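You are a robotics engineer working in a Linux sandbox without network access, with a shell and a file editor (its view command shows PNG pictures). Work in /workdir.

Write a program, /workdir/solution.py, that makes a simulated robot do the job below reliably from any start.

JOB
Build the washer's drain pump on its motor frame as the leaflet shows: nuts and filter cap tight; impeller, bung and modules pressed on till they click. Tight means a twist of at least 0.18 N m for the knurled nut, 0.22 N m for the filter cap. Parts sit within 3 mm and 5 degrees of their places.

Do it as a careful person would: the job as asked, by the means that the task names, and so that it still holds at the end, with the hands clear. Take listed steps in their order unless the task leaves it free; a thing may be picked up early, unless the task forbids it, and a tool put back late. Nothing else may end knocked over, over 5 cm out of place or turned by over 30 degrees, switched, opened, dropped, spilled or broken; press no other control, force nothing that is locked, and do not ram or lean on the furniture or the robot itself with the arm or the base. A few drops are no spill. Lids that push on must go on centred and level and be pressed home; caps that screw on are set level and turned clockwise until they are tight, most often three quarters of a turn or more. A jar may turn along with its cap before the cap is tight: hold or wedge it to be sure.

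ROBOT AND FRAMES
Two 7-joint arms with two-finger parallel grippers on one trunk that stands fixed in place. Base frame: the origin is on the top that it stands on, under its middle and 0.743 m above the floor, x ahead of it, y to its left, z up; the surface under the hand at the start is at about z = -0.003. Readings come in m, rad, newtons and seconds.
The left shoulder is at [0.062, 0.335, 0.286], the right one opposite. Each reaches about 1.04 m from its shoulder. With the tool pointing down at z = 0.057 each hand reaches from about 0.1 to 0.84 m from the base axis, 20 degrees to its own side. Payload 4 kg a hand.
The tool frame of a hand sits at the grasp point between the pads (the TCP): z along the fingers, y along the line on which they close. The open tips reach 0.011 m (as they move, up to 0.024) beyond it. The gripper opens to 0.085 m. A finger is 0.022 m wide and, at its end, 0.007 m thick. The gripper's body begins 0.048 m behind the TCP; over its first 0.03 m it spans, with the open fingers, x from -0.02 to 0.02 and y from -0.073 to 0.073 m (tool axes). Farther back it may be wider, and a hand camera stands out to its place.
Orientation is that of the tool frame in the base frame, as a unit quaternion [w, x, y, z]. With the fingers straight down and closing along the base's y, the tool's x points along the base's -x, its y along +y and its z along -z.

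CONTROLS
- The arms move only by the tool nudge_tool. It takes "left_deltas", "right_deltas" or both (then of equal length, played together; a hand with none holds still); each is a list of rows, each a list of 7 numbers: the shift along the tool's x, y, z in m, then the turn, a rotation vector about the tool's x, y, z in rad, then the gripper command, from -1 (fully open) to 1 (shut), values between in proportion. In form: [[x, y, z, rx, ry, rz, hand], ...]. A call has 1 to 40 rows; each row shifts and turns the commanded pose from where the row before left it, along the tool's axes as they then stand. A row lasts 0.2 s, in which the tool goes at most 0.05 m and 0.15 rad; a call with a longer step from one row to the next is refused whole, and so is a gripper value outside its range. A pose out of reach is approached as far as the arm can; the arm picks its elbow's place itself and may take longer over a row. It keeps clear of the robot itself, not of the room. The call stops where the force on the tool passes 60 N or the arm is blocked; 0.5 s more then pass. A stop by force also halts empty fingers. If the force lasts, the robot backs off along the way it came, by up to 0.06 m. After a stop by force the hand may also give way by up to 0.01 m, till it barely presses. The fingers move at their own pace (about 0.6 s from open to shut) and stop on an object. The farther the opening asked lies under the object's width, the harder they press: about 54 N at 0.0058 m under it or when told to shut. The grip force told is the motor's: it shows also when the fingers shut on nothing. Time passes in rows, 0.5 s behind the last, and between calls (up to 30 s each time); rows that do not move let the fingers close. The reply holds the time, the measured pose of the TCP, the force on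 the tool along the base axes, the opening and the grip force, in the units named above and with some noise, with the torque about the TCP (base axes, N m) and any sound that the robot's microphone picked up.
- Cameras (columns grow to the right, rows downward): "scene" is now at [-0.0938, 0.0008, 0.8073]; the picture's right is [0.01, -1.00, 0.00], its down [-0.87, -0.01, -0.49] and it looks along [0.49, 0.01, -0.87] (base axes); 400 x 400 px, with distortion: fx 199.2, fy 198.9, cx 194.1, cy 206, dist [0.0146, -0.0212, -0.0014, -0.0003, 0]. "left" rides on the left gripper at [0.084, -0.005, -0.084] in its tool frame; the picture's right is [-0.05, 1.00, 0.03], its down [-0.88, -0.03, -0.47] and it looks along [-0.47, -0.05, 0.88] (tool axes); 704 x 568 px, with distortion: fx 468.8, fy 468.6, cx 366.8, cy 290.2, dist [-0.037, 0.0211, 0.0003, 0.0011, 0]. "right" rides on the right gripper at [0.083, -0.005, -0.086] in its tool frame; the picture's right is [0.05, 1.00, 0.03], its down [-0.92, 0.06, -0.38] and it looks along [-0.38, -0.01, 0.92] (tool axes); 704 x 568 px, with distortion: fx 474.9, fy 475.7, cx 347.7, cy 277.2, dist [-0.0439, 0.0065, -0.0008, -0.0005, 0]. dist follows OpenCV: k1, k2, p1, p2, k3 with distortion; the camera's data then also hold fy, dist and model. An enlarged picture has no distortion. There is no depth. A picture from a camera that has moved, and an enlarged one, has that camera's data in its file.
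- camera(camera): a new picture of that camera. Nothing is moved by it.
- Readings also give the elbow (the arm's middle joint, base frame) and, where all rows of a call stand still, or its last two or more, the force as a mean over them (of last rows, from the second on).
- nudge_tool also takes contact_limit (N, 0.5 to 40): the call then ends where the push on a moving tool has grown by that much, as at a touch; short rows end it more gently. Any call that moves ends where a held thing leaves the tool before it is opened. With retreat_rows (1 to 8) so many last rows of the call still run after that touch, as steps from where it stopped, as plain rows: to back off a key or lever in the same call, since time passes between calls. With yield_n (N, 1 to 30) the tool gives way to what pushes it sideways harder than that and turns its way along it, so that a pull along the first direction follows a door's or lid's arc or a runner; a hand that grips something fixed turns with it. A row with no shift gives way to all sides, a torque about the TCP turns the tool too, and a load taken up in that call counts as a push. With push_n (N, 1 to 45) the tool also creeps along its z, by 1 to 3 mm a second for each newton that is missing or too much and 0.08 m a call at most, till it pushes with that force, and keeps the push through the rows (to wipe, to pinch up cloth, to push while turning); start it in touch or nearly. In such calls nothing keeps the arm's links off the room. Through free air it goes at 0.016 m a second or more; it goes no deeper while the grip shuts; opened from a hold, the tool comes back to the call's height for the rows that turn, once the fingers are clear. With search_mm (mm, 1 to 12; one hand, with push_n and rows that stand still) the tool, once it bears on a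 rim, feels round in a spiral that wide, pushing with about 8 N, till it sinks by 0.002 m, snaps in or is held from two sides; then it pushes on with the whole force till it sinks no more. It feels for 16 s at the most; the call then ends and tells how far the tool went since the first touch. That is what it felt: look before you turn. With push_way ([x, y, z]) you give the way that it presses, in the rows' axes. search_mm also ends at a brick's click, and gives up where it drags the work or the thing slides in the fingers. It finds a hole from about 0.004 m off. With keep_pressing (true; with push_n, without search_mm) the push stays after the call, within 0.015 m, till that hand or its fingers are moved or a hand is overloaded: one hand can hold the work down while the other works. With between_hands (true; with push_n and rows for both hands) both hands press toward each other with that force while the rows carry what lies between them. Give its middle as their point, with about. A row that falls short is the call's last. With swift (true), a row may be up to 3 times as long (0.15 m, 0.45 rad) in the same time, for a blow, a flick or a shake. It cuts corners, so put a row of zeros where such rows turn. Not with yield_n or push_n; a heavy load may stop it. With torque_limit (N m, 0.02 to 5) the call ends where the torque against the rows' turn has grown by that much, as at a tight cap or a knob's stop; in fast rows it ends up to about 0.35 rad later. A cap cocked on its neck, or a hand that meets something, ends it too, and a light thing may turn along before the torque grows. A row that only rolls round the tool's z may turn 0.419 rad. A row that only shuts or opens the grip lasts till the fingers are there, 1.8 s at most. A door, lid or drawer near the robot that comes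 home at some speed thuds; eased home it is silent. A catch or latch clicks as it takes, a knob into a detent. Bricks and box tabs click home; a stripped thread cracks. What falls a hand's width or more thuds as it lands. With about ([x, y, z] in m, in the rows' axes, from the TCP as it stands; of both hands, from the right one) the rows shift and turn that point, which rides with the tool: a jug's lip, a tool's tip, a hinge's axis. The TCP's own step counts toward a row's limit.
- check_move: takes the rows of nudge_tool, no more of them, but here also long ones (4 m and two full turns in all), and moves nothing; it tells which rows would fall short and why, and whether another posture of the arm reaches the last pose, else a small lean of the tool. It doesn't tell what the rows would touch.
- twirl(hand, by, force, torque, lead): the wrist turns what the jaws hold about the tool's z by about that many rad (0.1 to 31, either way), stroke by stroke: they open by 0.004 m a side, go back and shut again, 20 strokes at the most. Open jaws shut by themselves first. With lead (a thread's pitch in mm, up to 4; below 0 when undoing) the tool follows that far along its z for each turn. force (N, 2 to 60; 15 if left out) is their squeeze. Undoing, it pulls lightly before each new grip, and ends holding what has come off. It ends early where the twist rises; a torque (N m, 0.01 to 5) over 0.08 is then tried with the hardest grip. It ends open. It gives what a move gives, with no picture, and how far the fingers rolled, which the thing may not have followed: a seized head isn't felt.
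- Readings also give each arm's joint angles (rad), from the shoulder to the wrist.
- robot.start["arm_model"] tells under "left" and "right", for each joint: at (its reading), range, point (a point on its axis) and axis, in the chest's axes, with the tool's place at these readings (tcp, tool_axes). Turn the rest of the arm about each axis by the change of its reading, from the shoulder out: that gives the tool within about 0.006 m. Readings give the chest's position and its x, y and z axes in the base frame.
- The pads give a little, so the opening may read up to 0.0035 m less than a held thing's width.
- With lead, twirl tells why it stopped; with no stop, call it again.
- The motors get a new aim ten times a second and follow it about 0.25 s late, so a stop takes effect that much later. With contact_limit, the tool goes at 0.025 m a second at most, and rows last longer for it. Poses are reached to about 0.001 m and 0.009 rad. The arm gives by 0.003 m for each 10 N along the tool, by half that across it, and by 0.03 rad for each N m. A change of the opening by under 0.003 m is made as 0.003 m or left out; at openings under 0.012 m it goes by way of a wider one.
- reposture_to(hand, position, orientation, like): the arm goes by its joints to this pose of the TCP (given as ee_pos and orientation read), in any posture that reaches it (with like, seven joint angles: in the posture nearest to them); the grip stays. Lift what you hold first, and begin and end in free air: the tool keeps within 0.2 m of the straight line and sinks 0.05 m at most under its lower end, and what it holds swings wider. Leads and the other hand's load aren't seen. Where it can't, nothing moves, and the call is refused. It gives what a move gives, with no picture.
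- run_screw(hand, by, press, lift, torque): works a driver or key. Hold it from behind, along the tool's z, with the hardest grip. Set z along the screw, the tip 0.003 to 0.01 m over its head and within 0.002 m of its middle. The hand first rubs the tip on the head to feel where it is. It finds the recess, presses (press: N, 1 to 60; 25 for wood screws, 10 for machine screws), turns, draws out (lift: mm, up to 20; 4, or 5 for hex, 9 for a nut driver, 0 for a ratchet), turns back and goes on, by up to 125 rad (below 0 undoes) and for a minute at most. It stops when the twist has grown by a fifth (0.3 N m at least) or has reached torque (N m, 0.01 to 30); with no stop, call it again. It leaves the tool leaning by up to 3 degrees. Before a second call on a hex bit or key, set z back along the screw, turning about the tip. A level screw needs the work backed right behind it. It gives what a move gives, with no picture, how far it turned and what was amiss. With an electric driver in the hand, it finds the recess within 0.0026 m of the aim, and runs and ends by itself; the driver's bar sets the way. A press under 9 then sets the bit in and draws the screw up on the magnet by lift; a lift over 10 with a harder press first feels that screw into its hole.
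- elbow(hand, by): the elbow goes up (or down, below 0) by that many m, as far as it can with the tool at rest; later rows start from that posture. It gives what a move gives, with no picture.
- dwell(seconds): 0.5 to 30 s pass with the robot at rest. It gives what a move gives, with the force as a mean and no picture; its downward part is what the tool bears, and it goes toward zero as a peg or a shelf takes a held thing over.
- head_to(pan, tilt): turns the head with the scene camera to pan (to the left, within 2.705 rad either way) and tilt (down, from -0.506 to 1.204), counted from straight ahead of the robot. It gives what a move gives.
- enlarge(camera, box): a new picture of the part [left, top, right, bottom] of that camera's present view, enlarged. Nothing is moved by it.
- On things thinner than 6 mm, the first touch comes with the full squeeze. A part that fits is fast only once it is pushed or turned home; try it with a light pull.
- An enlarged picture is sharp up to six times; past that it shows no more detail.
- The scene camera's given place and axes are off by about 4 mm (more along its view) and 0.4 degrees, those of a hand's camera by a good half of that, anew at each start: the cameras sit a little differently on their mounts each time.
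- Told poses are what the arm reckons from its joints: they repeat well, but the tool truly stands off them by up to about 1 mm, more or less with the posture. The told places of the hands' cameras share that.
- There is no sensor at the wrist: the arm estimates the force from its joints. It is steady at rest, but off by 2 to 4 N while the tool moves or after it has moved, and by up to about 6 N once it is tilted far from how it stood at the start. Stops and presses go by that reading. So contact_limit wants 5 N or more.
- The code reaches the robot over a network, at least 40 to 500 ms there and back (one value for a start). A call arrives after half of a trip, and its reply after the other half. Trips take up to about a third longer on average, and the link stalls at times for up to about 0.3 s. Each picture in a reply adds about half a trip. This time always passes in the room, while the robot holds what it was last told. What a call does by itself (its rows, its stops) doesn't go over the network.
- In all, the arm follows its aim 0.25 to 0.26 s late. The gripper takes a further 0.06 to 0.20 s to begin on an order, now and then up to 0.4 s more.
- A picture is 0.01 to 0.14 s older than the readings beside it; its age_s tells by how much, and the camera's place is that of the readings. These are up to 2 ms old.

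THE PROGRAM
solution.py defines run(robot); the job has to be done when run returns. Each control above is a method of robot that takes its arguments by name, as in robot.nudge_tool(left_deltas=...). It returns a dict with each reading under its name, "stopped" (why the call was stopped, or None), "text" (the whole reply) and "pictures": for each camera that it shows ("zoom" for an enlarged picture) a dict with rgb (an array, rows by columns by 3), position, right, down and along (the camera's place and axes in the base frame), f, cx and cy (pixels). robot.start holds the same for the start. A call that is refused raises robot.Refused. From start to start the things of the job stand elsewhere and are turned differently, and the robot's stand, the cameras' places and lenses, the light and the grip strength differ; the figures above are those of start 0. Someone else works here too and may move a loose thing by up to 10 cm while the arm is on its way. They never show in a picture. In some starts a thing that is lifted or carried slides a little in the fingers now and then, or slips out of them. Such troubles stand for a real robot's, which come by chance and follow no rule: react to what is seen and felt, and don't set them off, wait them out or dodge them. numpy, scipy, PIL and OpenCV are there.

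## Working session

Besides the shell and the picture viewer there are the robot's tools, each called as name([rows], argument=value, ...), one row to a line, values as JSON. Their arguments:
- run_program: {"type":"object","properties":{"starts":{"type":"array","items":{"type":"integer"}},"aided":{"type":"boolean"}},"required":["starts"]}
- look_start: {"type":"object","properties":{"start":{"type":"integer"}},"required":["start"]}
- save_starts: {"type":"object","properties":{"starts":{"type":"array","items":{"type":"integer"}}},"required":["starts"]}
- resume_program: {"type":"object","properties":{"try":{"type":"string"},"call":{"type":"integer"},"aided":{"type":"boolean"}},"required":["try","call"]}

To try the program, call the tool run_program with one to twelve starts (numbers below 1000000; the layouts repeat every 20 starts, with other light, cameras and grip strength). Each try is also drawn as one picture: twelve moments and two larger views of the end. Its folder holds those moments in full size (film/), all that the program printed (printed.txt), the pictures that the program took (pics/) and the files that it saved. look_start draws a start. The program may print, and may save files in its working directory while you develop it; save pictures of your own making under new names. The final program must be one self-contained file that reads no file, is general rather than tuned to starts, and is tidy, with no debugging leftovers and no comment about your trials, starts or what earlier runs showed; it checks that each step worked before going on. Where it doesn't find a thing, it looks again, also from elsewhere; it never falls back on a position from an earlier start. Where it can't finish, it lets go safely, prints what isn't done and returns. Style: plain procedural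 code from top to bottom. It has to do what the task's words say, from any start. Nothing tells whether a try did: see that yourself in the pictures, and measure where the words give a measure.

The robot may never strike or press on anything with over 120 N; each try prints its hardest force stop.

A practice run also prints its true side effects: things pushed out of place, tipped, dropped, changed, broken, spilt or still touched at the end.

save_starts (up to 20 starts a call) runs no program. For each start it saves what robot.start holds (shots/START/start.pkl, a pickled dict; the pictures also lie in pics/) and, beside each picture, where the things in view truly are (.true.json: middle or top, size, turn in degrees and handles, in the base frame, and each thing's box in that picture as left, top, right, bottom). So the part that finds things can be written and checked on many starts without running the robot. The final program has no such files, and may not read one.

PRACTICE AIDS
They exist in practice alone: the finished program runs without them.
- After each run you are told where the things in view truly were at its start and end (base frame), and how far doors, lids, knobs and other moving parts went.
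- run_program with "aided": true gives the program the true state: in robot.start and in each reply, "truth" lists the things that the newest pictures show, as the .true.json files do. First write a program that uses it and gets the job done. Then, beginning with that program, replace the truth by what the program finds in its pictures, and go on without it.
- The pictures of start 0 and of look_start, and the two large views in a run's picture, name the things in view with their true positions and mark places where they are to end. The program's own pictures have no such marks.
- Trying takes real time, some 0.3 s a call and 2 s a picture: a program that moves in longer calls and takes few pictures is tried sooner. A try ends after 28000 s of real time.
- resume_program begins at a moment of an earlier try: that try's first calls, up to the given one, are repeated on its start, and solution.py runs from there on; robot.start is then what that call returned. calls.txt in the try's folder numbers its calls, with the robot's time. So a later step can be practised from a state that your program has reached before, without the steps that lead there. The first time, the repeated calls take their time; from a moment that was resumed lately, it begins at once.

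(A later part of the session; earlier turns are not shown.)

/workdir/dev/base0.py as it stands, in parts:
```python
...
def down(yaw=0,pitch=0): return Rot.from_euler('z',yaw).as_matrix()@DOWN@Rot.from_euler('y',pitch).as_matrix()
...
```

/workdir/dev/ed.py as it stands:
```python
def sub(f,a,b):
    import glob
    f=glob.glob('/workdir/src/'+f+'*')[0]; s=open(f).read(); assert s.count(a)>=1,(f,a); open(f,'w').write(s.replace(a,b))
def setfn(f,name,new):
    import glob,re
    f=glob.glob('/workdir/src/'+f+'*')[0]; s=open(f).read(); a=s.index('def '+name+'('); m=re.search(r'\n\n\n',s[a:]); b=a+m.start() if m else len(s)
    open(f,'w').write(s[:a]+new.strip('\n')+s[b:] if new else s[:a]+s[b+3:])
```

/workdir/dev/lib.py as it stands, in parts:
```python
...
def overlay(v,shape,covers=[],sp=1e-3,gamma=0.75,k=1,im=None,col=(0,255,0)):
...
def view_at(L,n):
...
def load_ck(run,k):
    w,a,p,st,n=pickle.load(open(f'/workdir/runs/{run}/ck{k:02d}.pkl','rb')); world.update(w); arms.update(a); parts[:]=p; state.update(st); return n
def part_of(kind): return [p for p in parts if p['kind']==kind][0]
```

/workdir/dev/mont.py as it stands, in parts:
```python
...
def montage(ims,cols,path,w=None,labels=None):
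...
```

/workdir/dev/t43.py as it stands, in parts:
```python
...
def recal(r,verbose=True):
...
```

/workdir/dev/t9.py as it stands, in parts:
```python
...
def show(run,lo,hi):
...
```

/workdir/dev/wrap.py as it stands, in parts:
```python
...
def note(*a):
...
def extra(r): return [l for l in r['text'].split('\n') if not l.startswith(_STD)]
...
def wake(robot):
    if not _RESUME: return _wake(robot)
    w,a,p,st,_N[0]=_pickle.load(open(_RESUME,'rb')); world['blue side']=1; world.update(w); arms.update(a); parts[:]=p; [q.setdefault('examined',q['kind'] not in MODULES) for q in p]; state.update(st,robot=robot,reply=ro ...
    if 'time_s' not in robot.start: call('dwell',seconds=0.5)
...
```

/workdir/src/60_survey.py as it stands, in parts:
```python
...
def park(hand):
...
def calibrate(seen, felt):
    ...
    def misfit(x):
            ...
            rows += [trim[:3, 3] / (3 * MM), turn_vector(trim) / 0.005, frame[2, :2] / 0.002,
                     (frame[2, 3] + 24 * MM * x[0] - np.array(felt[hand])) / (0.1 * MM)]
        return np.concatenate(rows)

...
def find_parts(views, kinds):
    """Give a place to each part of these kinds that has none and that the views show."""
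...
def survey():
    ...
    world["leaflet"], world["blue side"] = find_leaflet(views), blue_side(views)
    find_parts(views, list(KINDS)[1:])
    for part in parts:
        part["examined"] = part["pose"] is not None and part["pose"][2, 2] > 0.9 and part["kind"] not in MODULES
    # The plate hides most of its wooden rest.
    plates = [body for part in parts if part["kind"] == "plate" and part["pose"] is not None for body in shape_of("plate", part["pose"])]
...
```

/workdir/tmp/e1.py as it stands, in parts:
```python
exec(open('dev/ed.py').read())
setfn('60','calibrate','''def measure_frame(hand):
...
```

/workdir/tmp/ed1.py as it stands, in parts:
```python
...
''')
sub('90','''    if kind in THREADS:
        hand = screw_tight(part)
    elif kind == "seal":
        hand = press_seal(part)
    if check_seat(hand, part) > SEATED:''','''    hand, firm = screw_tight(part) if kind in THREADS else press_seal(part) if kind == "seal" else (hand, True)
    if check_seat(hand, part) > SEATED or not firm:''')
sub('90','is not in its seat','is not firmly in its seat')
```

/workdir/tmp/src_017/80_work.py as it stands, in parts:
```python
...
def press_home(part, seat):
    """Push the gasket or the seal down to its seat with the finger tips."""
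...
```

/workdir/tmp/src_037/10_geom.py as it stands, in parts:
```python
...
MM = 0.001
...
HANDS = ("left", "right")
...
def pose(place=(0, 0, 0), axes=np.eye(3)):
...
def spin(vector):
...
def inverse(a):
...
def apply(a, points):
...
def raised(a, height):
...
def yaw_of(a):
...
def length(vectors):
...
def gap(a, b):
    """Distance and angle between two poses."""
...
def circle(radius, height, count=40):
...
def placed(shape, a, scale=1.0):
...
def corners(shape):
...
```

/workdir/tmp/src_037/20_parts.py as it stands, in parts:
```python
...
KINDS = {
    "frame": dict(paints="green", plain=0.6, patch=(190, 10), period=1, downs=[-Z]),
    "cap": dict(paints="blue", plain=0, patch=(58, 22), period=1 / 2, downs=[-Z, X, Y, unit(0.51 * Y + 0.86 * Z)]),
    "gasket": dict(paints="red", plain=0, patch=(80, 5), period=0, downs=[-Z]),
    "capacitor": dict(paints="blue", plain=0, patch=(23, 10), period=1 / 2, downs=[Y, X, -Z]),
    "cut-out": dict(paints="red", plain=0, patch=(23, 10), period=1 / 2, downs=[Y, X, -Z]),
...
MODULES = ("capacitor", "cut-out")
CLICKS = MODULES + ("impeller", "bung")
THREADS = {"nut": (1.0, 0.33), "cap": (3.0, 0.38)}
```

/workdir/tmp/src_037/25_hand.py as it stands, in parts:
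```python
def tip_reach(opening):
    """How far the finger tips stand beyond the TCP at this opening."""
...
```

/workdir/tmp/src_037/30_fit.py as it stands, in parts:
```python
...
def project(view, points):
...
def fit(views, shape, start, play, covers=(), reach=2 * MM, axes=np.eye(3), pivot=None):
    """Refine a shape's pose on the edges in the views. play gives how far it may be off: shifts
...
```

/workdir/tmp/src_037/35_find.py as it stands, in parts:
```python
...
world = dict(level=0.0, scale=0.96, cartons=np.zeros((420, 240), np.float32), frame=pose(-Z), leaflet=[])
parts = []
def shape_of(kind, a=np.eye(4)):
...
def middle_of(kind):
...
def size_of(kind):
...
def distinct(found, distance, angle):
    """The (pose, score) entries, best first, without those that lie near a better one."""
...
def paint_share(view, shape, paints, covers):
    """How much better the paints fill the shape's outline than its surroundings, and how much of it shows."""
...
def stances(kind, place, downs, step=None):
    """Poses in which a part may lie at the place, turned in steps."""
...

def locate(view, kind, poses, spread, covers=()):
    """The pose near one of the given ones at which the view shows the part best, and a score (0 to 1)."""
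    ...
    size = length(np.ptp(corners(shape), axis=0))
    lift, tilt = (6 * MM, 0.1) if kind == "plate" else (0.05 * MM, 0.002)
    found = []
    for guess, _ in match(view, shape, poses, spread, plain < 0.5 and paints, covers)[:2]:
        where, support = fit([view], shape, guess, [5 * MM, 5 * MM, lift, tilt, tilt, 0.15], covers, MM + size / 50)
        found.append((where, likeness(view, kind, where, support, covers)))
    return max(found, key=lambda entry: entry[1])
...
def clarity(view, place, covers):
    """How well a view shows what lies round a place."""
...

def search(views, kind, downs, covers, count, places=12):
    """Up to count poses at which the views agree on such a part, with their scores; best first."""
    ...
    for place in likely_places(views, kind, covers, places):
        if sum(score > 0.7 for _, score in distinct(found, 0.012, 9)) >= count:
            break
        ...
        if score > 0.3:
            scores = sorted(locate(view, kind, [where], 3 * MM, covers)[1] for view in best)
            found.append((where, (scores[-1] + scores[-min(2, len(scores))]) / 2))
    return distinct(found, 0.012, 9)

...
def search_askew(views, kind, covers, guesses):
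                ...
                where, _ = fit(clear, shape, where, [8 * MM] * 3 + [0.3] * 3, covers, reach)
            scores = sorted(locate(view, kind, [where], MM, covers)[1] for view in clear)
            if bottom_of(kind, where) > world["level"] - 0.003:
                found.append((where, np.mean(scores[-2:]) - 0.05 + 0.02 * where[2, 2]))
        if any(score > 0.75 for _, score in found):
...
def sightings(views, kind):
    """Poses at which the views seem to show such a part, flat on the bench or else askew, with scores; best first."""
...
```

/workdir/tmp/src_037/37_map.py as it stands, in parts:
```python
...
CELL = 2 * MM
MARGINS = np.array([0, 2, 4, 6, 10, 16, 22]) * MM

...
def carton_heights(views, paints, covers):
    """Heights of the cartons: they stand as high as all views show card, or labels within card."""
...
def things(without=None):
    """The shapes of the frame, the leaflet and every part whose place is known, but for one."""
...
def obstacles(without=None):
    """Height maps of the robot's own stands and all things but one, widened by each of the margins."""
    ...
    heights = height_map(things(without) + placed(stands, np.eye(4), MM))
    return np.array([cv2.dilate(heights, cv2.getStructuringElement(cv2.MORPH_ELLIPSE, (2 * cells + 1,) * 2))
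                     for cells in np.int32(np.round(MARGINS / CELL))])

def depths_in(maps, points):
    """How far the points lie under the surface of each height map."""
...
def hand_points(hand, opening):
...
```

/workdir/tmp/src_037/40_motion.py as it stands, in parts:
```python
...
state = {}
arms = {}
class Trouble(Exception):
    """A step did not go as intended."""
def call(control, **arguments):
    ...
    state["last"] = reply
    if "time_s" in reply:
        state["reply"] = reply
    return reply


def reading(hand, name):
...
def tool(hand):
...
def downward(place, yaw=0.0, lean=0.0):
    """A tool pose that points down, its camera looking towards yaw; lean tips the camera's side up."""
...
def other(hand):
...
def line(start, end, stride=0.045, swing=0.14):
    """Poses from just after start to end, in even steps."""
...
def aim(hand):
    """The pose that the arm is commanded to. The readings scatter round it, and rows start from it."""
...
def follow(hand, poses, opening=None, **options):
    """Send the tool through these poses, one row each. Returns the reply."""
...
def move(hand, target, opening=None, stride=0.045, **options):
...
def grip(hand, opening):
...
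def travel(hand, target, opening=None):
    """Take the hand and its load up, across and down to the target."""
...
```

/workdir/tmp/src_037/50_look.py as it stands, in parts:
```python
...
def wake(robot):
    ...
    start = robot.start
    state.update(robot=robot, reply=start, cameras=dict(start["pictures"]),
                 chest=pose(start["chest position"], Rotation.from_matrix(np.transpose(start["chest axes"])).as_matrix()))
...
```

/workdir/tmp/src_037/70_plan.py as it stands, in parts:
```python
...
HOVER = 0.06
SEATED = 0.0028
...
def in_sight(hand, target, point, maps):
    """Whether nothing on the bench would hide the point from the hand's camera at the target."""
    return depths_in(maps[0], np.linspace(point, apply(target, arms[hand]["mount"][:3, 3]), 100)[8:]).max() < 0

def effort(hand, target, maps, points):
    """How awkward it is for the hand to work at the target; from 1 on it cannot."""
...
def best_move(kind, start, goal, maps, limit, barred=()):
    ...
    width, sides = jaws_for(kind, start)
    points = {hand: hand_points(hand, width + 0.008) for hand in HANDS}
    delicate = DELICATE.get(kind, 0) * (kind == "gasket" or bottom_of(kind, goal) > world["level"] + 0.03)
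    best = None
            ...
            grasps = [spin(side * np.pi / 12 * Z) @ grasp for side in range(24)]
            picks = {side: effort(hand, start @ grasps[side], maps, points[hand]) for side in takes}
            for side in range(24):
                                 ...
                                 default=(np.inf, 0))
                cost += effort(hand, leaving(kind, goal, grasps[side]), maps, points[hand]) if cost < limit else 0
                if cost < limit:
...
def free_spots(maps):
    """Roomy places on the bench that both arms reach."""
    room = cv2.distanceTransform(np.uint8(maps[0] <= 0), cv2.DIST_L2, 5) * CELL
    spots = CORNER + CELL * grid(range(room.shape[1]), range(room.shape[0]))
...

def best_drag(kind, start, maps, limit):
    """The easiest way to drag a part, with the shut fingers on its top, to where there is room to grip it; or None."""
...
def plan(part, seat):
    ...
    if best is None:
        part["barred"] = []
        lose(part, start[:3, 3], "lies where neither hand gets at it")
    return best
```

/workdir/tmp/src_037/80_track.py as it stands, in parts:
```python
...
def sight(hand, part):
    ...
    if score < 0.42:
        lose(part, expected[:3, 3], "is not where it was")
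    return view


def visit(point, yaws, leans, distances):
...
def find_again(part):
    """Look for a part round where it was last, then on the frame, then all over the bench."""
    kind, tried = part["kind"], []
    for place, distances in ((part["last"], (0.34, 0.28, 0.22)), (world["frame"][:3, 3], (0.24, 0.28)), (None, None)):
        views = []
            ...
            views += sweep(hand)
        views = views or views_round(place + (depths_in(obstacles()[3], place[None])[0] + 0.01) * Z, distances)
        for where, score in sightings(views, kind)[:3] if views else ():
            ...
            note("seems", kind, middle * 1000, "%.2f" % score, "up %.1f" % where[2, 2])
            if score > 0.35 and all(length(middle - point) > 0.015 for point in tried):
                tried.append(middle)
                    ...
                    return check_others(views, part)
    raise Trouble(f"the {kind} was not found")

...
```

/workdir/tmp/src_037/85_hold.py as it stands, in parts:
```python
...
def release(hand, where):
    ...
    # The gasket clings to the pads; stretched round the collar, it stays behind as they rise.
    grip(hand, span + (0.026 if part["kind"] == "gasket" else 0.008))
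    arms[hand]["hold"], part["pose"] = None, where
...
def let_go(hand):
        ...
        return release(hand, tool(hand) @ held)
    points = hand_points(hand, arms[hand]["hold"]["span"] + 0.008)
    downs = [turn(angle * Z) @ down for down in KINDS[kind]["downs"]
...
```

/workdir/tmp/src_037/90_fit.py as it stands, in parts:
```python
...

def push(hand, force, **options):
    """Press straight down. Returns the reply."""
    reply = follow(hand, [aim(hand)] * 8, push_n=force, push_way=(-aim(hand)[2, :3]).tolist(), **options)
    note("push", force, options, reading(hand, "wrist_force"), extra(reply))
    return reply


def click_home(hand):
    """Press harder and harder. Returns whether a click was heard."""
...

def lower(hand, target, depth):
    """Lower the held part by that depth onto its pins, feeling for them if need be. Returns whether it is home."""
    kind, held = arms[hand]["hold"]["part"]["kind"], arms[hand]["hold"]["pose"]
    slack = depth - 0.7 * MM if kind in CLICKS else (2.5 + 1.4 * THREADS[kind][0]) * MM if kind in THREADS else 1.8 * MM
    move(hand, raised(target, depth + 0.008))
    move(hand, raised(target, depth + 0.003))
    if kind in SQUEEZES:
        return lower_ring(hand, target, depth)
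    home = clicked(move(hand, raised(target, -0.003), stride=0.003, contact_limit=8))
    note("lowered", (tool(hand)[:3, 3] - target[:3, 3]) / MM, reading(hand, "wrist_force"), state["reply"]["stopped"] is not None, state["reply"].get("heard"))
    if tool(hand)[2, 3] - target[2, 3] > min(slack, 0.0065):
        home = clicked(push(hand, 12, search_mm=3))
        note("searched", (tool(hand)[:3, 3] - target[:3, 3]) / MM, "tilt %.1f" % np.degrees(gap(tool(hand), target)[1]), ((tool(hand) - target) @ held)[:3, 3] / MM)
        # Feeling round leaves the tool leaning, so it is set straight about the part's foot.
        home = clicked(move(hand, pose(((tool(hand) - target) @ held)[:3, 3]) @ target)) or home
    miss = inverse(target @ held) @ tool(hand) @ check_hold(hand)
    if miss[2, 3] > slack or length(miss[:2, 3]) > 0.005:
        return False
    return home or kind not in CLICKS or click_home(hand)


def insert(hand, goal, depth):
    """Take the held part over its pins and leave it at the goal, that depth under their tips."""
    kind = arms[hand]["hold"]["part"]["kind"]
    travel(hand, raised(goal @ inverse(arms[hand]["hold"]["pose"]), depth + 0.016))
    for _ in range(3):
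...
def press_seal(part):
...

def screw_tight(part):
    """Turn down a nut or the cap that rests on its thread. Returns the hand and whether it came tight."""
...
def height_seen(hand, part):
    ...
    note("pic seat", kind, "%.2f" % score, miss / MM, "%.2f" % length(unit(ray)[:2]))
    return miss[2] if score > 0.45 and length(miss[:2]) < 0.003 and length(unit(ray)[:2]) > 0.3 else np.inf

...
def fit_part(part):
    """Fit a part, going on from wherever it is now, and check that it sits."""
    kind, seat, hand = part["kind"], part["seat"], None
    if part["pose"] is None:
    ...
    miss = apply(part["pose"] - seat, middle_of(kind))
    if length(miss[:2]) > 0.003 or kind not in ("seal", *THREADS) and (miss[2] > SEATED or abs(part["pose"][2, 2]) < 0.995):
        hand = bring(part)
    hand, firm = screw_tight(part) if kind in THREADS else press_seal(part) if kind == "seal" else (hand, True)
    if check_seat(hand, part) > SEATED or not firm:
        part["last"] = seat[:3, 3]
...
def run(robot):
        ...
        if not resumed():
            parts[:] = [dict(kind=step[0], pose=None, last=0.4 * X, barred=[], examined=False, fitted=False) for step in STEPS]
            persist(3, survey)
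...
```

```bash
cd /workdir && cat > tmp/e2.py <<'E'
exec(open('dev/ed.py').read())
sub('60','np.array(felt[hand]))','np.array(felt[hand] or sum(felt.values(), [])))')
# housing
sub('35','''def locate(''','''def facing(view, where, covers):
    """The housing's pose or the one half a turn from it, whichever has its spout where the view shows it."""
    body, spouts = shape_of("housing")[:4], shape_of("housing")[4:]
    return max((where, where @ spin(np.pi * Z)), key=lambda way: fit(
        [view], spouts, way, [0.2 * MM] * 3 + [0.002] * 3, covers + placed(body, way), 0.6 * MM)[1])


def locate(''')
sub('35','''        where, support = fit([view], shape, guess, [5 * MM, 5 * MM, lift, tilt, tilt, 0.15], covers, MM + size / 50)
''','''        where, support = fit([view], shape, guess, play, covers, MM + size / 50)
        if kind == "housing" and abs(where[2, 2]) > 0.9:
            where, support = fit([view], shape, facing(view, where, covers), play, covers, MM)
''')
sub('35','''    lift, tilt = (6 * MM, 0.1) if kind == "plate" else (0.05 * MM, 0.002)
    found = []
''','''    lift, tilt = (6 * MM, 0.1) if kind == "plate" else (0.05 * MM, 0.002)
    play, found = [5 * MM, 5 * MM, lift, tilt, tilt, 0.15], []
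''')
sub('35','if sum(score > 0.7 for','if sum(score > 0.85 for')
sub('80','''        lose(part, expected[:3, 3], "is not where it was")
''','''        lose(part, expected[:3, 3], "is not where it was")
    if gap(part["pose"], expected)[1] > 2:
        raise Trouble(f"the {kind} faces the other way")
''')
# map
sub('37','np.array([0, 2, 4, 6, 10, 16, 22])','np.array([-2, 0, 2, 4, 6, 10, 16, 22])')
sub('37','''    return np.array([cv2.dilate(heights, cv2.getStructuringElement(cv2.MORPH_ELLIPSE, (2 * cells + 1,) * 2))
                     for cells in np.int32(np.round(MARGINS / CELL))])''','''    return np.array([cv2.morphologyEx(heights, cv2.MORPH_DILATE if cells > 0 else cv2.MORPH_ERODE,
                                      cv2.getStructuringElement(cv2.MORPH_ELLIPSE, (2 * abs(cells) + 1,) * 2))
                     for cells in np.int32(np.round(MARGINS / CELL))])''')
sub('70','depths_in(maps[0], np.linspace','depths_in(maps[1], np.linspace')
sub('70','np.uint8(maps[0] <= 0)','np.uint8(maps[1] <= 0)')
sub('70','maps[3]','maps[4]'); sub('80','obstacles()[3]','obstacles()[4]'); sub('85','maps[3]','maps[4]')
sub('70','''    points = {hand: hand_points(hand, width + 0.008) for hand in HANDS}
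''','''    coming, going = ({hand: hand_points(hand, width + slack) for hand in HANDS} for slack in (0.008, 0.006))
''')
sub('70','start @ grasps[side], maps, points[hand])','start @ grasps[side], maps, coming[hand])')
sub('70','grasps[side]), maps, points[hand])','grasps[side]), maps, going[hand])')
sub('85','0.026 if part["kind"] == "gasket" else 0.008','0.026 if part["kind"] == "gasket" else 0.006')
sub('85','arms[hand]["hold"]["span"] + 0.008','arms[hand]["hold"]["span"] + 0.006')
E
python tmp/e2.py && grep -n "maps\[" src/*.py | cut -c1-120 && cat > dev/t42.py <<'E'
__name__='x'; exec(open('dev/t43.py').read())
r='037_start67'; load_ck(r,15); L=recal(r)
for N in (777,879,1086,1155):
    ns=[i for i,x in enumerate(L) if x[0]=='enlarge' and i<=N][-3:]; views=[view_at(L,n) for n in ns]
    p=parts[15]; p['pose']=None; k='cut-out'
    print(N,[v['hand'][0] for v in views],[['%.2f'%s for w,s in search(views,k,[d],things(),1)[:1]] for d in KINDS[k]['downs']],[('%.2f'%s,'%.1f'%w[2,2]) for w,s in sightings(views,k)])
E
python dev/t42.py
```

```text
src/37_map.py:89:    return maps[..., rows, columns] + world["level"] - points[:, 2]
src/70_plan.py:67:    return depths_in(maps[1], np.linspace(point, apply(target, arms[hand]["mount"][:3, 3]), 100)[8:]).
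src/70_plan.py:112:    room = cv2.distanceTransform(np.uint8(maps[1] <= 0), cv2.DIST_L2, 5) * CELL
src/70_plan.py:138:        toll = 2 * length(way) + 0.15 * (not is_free(kind, end, maps[-1]))
src/70_plan.py:139:        if toll < limit and all(is_free(kind, step, maps[0]) for step in line(start, end, 0.01)[1:]):
src/70_plan.py:154:             if rest[2, 2] > start[2, 2] + settled - 0.5 and is_free(kind, rest, maps[4])]
src/85_hold.py:161:                       - 0.4 * rest[2, 2] + 9 * (not is_free(kind, rest, maps[4]))))
037_start67 0.9310 -> 0.9293 (0.930) ('l', 1, [-0.9, -0.9, -0.2], [0.1, -0.1, 0.0]) ('r', 1, [1.0, -0.1, 1.5], [0.0, 0.1, -0.1])
777 ['r', 'r', 'r'] [['0.85'], ['0.48'], ['0.61']] [('0.85', '0.0'), ('0.48', '0.0')]
879 ['r', 'r', 'r'] [['0.78'], ['0.44'], ['0.60']] [('0.78', '-0.0'), ('0.13', '0.9'), ('0.09', '-1.0')]
1086 ['r', 'r', 'r'] [['0.85'], ['0.58'], ['0.59']] [('0.85', '0.0')]
1155 ['r', 'r', 'r'] [['0.81'], ['0.52'], ['0.64']] [('0.87', '-0.0'), ('0.52', '0.0')]
```

```bash
cd /workdir && cat > tmp/e3.py <<'E'
exec(open('dev/ed.py').read())
sub('35','''def search(views''','''def agreement(views, kind, where, spread, covers):
    """The score of the two views that show the part best near this pose, less for how far they place it apart."""
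    found = sorted(((*locate(view, kind, [where], spread, covers), view) for view in views), key=lambda entry: entry[1])[-2:]
    apart = length(apply(found[0][0] - found[-1][0], middle_of(kind))[:2]) / gap(found[0][2]["eye"], where)[0]
    return (found[0][1] + found[-1][1]) / 2 - np.clip(10 * apart - 0.1, 0, 0.15)


def search(views''')
sub('35','''            scores = sorted(locate(view, kind, [where], 3 * MM, covers)[1] for view in best)
            found.append((where, (scores[-1] + scores[-min(2, len(scores))]) / 2))
''','''            found.append((where, agreement(best, kind, where, 3 * MM, covers)))
''')
sub('35','''            scores = sorted(locate(view, kind, [where], MM, covers)[1] for view in clear)
''','')
sub('35','np.mean(scores[-2:]) - 0.05','agreement(clear, kind, where, MM, covers) - 0.05')
# doubts
sub('70','''        part["barred"] = []
        lose(part''','''        part.update(barred=[], doubted=part["doubted"] + [apply(start, middle_of(kind))])
        lose(part''')
sub('80','''    """Look for a part round where it was last, then on the frame, then all over the bench."""
    kind, tried = part["kind"], []''','''    """Look for a part round where it was last, then on the frame, then all over the bench.
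    Places that have led nowhere are passed over, until it turns out that there is no other."""
    kind, tried = part["kind"], []''')
sub('80','''            if score > 0.35 and all(length(middle - point) > 0.015 for point in tried):''','''            if (score > 0.3 and all(length(middle - point) > 0.015 for point in tried)
                    and all(length(middle - point) > size_of(kind) / 2 for point in part["doubted"])):''')
sub('80','''    raise Trouble(f"the {kind} was not found")''','''    part["doubted"] = []
    raise Trouble(f"the {kind} was not found")''')
sub('90','barred=[], examined','barred=[], doubted=[], examined')
# pressing on top
setfn('70','best_drag','''def touches(point, yaw, maps):
    """Ways to rest the shut fingers on a point, each with its effort, hand, tool pose and points; easiest first."""
    targets = [downward(point, yaw + side * np.pi / 6, lean) @ pose((aside * MM, 0, -tip_reach(0))) for side in range(12)
               for lean, aside in ((0, 0), (0, 5), (0, -5), (0.25, 11), (-0.25, -11), (0.5, 11), (-0.5, -11), (0.8, 11))]
    options = []
    for hand in HANDS:
        points = hand_points(hand, 0)
        options += [(effort(hand, target, maps, points) + 10 * length((target[:3, 3] - point)[:2]), hand, target, points)
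                    for target in targets]
    return sorted(options, key=lambda option: option[0])


def best_drag(kind, start, maps, limit):
    """The easiest way to drag a part, with the shut fingers on its top, to where there is room to grip it; or None."""
    outline, best = corners(shape_of(kind, start)), None
    options = touches(outline[outline[:, 2] > outline[:, 2].max() - 2 * MM].mean(0), 0, maps)[:10]
    for way in np.vstack([circle(distance, 0, 16) for distance in (0.035, 0.06, 0.09, 0.13)]):
        end = pose(way) @ start
        toll = 2 * length(way) + 0.15 * (not is_free(kind, end, maps[-1]))
        if toll < limit and all(is_free(kind, step, maps[0]) for step in line(start, end, 0.01)[1:]):
            costs = [toll + max(cost, effort(hand, pose(way) @ target, maps, points)) for cost, hand, target, points in options]
            after = best_move(kind, end, end, maps, limit - min(costs))
            if after:
                limit, (_, hand, target, _) = min(costs) + after["cost"], options[np.argmin(costs)]
                best = dict(cost=limit, hand=hand, drag=(inverse(start) @ target, way))
    return best
''')
sub('40','''    if "time_s" in reply:
        state["reply"] = reply
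''','''    if "time_s" in reply:
        state["reply"] = reply
    state["clicked"] |= any(sound in str(reply.get("heard")) for sound in ("snap", "click"))
''')
sub('50','state.update(robot=robot, reply=start,','state.update(robot=robot, reply=start, clicked=False,')
setfn('90','clicked','')
setfn('90','push','''def push(hand, force, **options):
    """Press straight down. Returns whether the robot ended the push."""
    reply = follow(hand, [aim(hand)] * 8, push_n=force, push_way=(-aim(hand)[2, :3]).tolist(), **options)
    note("push", force, options, reading(hand, "wrist_force"), extra(reply))
    return bool(reply["stopped"])
''')
setfn('90','click_home','''def click_home(hand, forces):
    """Press harder and harder until a click is heard."""
    for force in forces:
        if state["clicked"] or push(hand, force):
            break
''')
setfn('90','lower','''def lower(hand, target, depth):
    """Lower the held part by that depth onto its pins, feeling for them if need be. Returns whether it is on them."""
    kind, held = arms[hand]["hold"]["part"]["kind"], arms[hand]["hold"]["pose"]
    slack = depth - 0.7 * MM if kind in CLICKS else (2.5 + 1.4 * THREADS[kind][0]) * MM if kind in THREADS else 1.8 * MM
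    slack = 4 * MM if kind == "impeller" else slack
    move(hand, raised(target, depth + 0.008))
    move(hand, raised(target, depth + 0.003))
    if kind in SQUEEZES:
        return lower_ring(hand, target, depth)
    state["clicked"] = False
    move(hand, raised(target, -0.003), stride=0.003, contact_limit=8)
    note("lowered", (tool(hand)[:3, 3] - target[:3, 3]) / MM, reading(hand, "wrist_force"), state["reply"]["stopped"] is not None, state["reply"].get("heard"))
    if tool(hand)[2, 3] - target[2, 3] > min(slack, 0.0065):
        push(hand, 12, search_mm=3)
        note("searched", (tool(hand)[:3, 3] - target[:3, 3]) / MM, "tilt %.1f" % np.degrees(gap(tool(hand), target)[1]), ((tool(hand) - target) @ held)[:3, 3] / MM)
        # Feeling round leaves the tool leaning, so it is set straight about the part's foot.
        move(hand, pose(((tool(hand) - target) @ held)[:3, 3]) @ target)
    miss = inverse(target @ held) @ tool(hand) @ check_hold(hand)
    if miss[2, 3] > slack or length(miss[:2, 3]) > 0.005:
        return False
    if kind not in CLICKS:
        return True
    click_home(hand, (14, 24, 34))
    return state["clicked"] or (tool(hand) @ check_hold(hand))[2, 2] > np.cos(0.15)
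''')
sub('90','''def screw_tight(''','''def press_home(part):
    """Press on the top of a part that stands on its pin and would not click in the grip.
    Returns the hand and whether it met the part."""
    top = apply(part["seat"], 2 * middle_of(part["kind"]))
    _, hand, target, _ = touches(top, yaw_of(part["seat"]), obstacles(part))[0]
    park(other(hand))
    travel(hand, raised(target, 0.03), 0)
    touched = move(hand, raised(target, -0.004), stride=0.003, contact_limit=8)["stopped"]
    note("top", (tool(hand) - target)[:3, 3] / MM, target[2, :3])
    click_home(hand, (20, 32, 45) if touched else ())
    note("top pressed", (tool(hand) - target)[:3, 3] / MM)
    move(hand, raised(tool(hand), HOVER), stride=0.01)
    grip(hand, 0.04)
    return hand, bool(touched)


def screw_tight(''')
sub('90','''    hand, firm = screw_tight(part) if kind in THREADS else press_seal(part) if kind == "seal" else (hand, True)
''','''    if kind in THREADS:
        hand, firm = screw_tight(part)
    elif kind == "seal":
        hand, firm = press_seal(part)
    elif kind in CLICKS and not (hand and state["clicked"]):
        hand, firm = press_home(part)
''')
sub('90','kind, seat, hand = part["kind"], part["seat"], None','kind, seat, hand, firm = part["kind"], part["seat"], None, True')
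sub('90','''    if length(miss[:2]) > 0.003 or kind not in ("seal", *THREADS) and (miss[2] > SEATED or abs(part["pose"][2, 2]) < 0.995):
''','''    askew = gap(part["pose"], seat)[1] > 0.1 if kind == "housing" else abs(part["pose"][2, 2]) < 0.995
    if length(miss[:2]) > 0.003 or kind not in ("seal", *THREADS) and (miss[2] > SEATED or askew):
''')
sub('90','''    return miss[2] if score > 0.45 and''','''    if kind == "housing" and gap(where, seat)[1] > 2:
        return np.inf
    return miss[2] if score > 0.45 and''')
E
python tmp/e3.py && sed -i "s/\[q.setdefault('examined',q\['kind'\] not in MODULES) for q in p\]; state.update(st,/[q.setdefault('doubted',[]) for q in p]; state.update(st,clicked=False,/" dev/wrap.py && sed -i "s/parts\[:\]=p; state.update(st); return n/parts[:]=p; [q.setdefault('doubted',[]) for q in p]; state.update(st,clicked=False); return n/" dev/lib.py && python dev/t42.py && cat > dev/t45.py <<'E'
__name__='x'; exec(open('dev/t43.py').read())
for r in sys.argv[1:]:
    load_ck(r,0); L=recal(r,False); old=[p['pose'] for p in parts]
    views=[view_at(L,n) for n in [i for i,x in enumerate(L) if x[0]=='enlarge'][:12]]; del L
    for p in parts: p['pose']=None
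    world['cartons']=carton_heights(views,'card',things())
    out=[]; note=lambda *a: out.append(a[1][:3]+a[3][1:] if a[3][0]=='0' else '')
    t=time.time(); find_parts(views,list(KINDS)[1:])
    print(r[-2:],'%.0fs'%(time.time()-t),' '.join(o for o in out if o and o[-2] not in '89'),'| moved',[(p['kind'],p['pose'] is None or np.round(gap(p['pose'],o),2).tolist()) for p,o in zip(parts,old) if p['pose'] is None or o is None or p['kind']=='housing' and gap(p['pose'],o)[1]>.3 or min(length(apply(p['pose']-q,middle_of(p['kind']))) for q in old if q is not None)>.006],flush=True)
E
(python dev/t45.py 037_start6{0,1,2,3,4,5} > tmp/o1 &  python dev/t45.py 037_start{66,67,69,72,76,77} > tmp/o2; wait; cat tmp/o1 tmp/o2)
```

```text
037_start67 0.9310 -> 0.9293 (0.930) ('l', 1, [-0.9, -0.9, -0.2], [0.1, -0.1, 0.0]) ('r', 1, [1.0, -0.1, 1.5], [0.0, 0.1, -0.1])
777 ['r', 'r', 'r'] [['0.85'], ['0.45'], ['0.46']] [('0.85', '0.0'), ('0.45', '0.0')]
879 ['r', 'r', 'r'] [['0.78'], ['0.33'], ['0.45']] [('0.78', '-0.0'), ('0.11', '0.7'), ('0.11', '0.3'), ('0.08', '-0.7')]
1086 ['r', 'r', 'r'] [['0.85'], ['0.48'], ['0.53']] [('0.85', '0.0')]
1155 ['r', 'r', 'r'] [['0.81'], ['0.43'], ['0.57']] [('0.87', '-0.0'), ('0.43', '0.0')]
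60 51s nut.72 nut.63 nut.72 nut.63 | moved []
61 58s nut.62 nut.61 nut.62 nut.61 coi.79 | moved []
62 44s nut.77 nut.73 nut.73 | moved []
63 91s nut.66 nut.64 nut.66 nut.64 | moved []
64 59s nut.68 nut.64 nut.68 nut.64 | moved []
65 86s sea.78 nut.76 nut.58 nut.58 coi.75 | moved [('housing', [0.0, 3.14])]
66 45s nut.72 nut.66 nut.72 nut.66 | moved [('plate', [0.95, 3.14])]
67 50s nut.77 nut.62 nut.62 | moved []
69 65s nut.75 nut.62 nut.62 | moved []
72 42s nut.78 nut.67 nut.67 | moved []
76 52s nut.63 nut.62 nut.63 nut.62 coi.79 rot.78 | moved []
77 81s cut.74 cut.74 bun.65 bun.65 imp.74 imp.74 nut.60 nut.59 nut.60 nut.59 | moved [('nut', [0.48, 1.68])]
```

```bash
cd /workdir && cat > dev/t46.py <<'E'
__name__='x'; exec(open('dev/t43.py').read())
r='037_start77'
load_ck(r,0); L=recal(r,True); print([p['pose'][:3,3] for p in parts if p['kind']=='nut'])
views=[view_at(L,n) for n in [i for i,x in enumerate(L) if x[0]=='enlarge'][:12]]
for p in parts:
    if p['kind']=='nut': p['pose']=None
world['cartons']=carton_heights(views,'card',things()); ims=[]
print([(w[:3,3],round(s,2)) for w,s in search(views,'nut',[-Z],things(),2)])
for pl in ((0.302,-0.051),(0.52,0.252)):
    pl=np.r_[pl,world['level']]
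    for v in sorted(views,key=lambda v:-clarity(v,pl,things()))[:3]:
        w,s=locate(v,'nut',stances('nut',pl,[-Z]),0.006,things()); c=np.int32(project(v,w[:3,3]))*4
        print(v['hand'],w[:3,3]/MM,s,paint_share(v,shape_of('nut',w),'brass',[]))
        ims.append(np.pad(overlay(v,shape_of('nut',w),k=4,sp=3e-3),((99,99),(99,99),(0,0)))[c[1]:c[1]+198,c[0]:c[0]+198])
montage(ims,6,'tmp/a.png',250)
E
python dev/t46.py
```

```text
037_start77 0.9358 -> 0.9351 (0.930) ('l', 1, [1.4, -1.2, 3.6], [0.0, -0.0, 0.0]) ('r', 1, [0.9, 0.9, -2.1], [-0.0, -0.0, -0.0])
[array([ 0.52 ,  0.253, -0.005]), array([ 0.301, -0.049, -0.005])]
[(array([ 0.52 ,  0.253, -0.005]), np.float64(0.6)), (array([ 0.301, -0.049, -0.005]), np.float64(0.59)), (array([ 0.682, -0.329, -0.005]), np.float64(0.31))]
left [301.307 -49.052  -4.663] 0.6005092477705247 (np.float64(0.8830902775460711), np.float64(0.9967213114754099))
right [301.756 -51.324  -4.662] 0.527810493031399 (np.float64(0.8636536625453404), np.float64(0.9966442953020134))
left [301.474 -50.237  -4.661] 0.5837595614377097 (np.float64(0.24372026428231863), np.float64(0.9968847352024922))
left [520.006 253.5    -4.663] 0.60827576281812 (np.float64(0.9022214514484732), np.float64(0.9965986394557823))
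left [520.21  252.402  -4.662] 0.5767185209358731 (np.float64(0.900440083531214), np.float64(0.996875))
left [519.802 253.186  -4.662] 0.6046040864608473 (np.float64(0.922860241837668), np.float64(0.9970238095238095))
```

View /workdir/tmp/a.png

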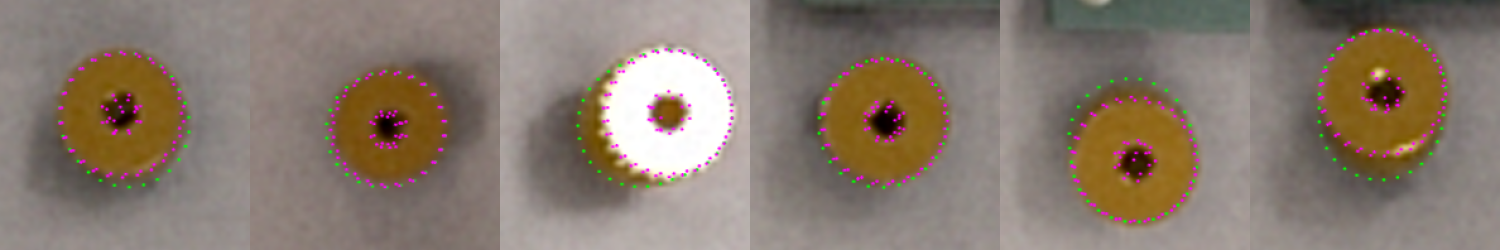

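```bash
cd /workdir && cat > tmp/e4.py <<'E'
exec(open('dev/ed.py').read())
setfn('60','find_parts','''def find_parts(views):
    """Give a place to each part that the views show. In doubt, a part lies the way that its kind mostly does."""
    for kind in list(KINDS)[1:]:
        wanted, (usual, *others) = [part for part in parts if part["kind"] == kind], KINDS[kind]["downs"]
        found = search(views, kind, [usual], things(), len(wanted))
        if others and sum(score > 0.75 for _, score in found) < len(wanted):
            found += [(where, score - 0.1) for where, score in search(views, kind, others, things(), len(wanted))]
        for part, (where, score) in zip(wanted, distinct(found, 0.012, 9)):
            note("found", kind, where[:3, 3], "%.2f" % score, "up %.1f" % where[2, 2])
            if score > 0.4:
                part.update(pose=where, examined=where[2, 2] > 0.9 and kind not in MODULES)
''')
sub('60','''    find_parts(views, list(KINDS)[1:])
    for part in parts:
        part["examined"] = part["pose"] is not None and part["pose"][2, 2] > 0.9 and part["kind"] not in MODULES
''','''    find_parts(views)
''')
E
python tmp/e4.py; sed -i 's/find_parts(views,list(KINDS)\[1:\])/find_parts(views)/' dev/t45.py; python dev/t45.py 037_start77; ./mk
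```

```text
77 50s cut.74 bun.65 imp.74 nut.60 nut.59 | moved []
```

```bash
cd /workdir && ./mk && cat >> solution.py <<'E'
_click_home=click_home
def click_home(hand,forces): _click_home(hand,forces[:1] if arms[hand]['hold'] else forces)
E
```

```text
(no output)
```

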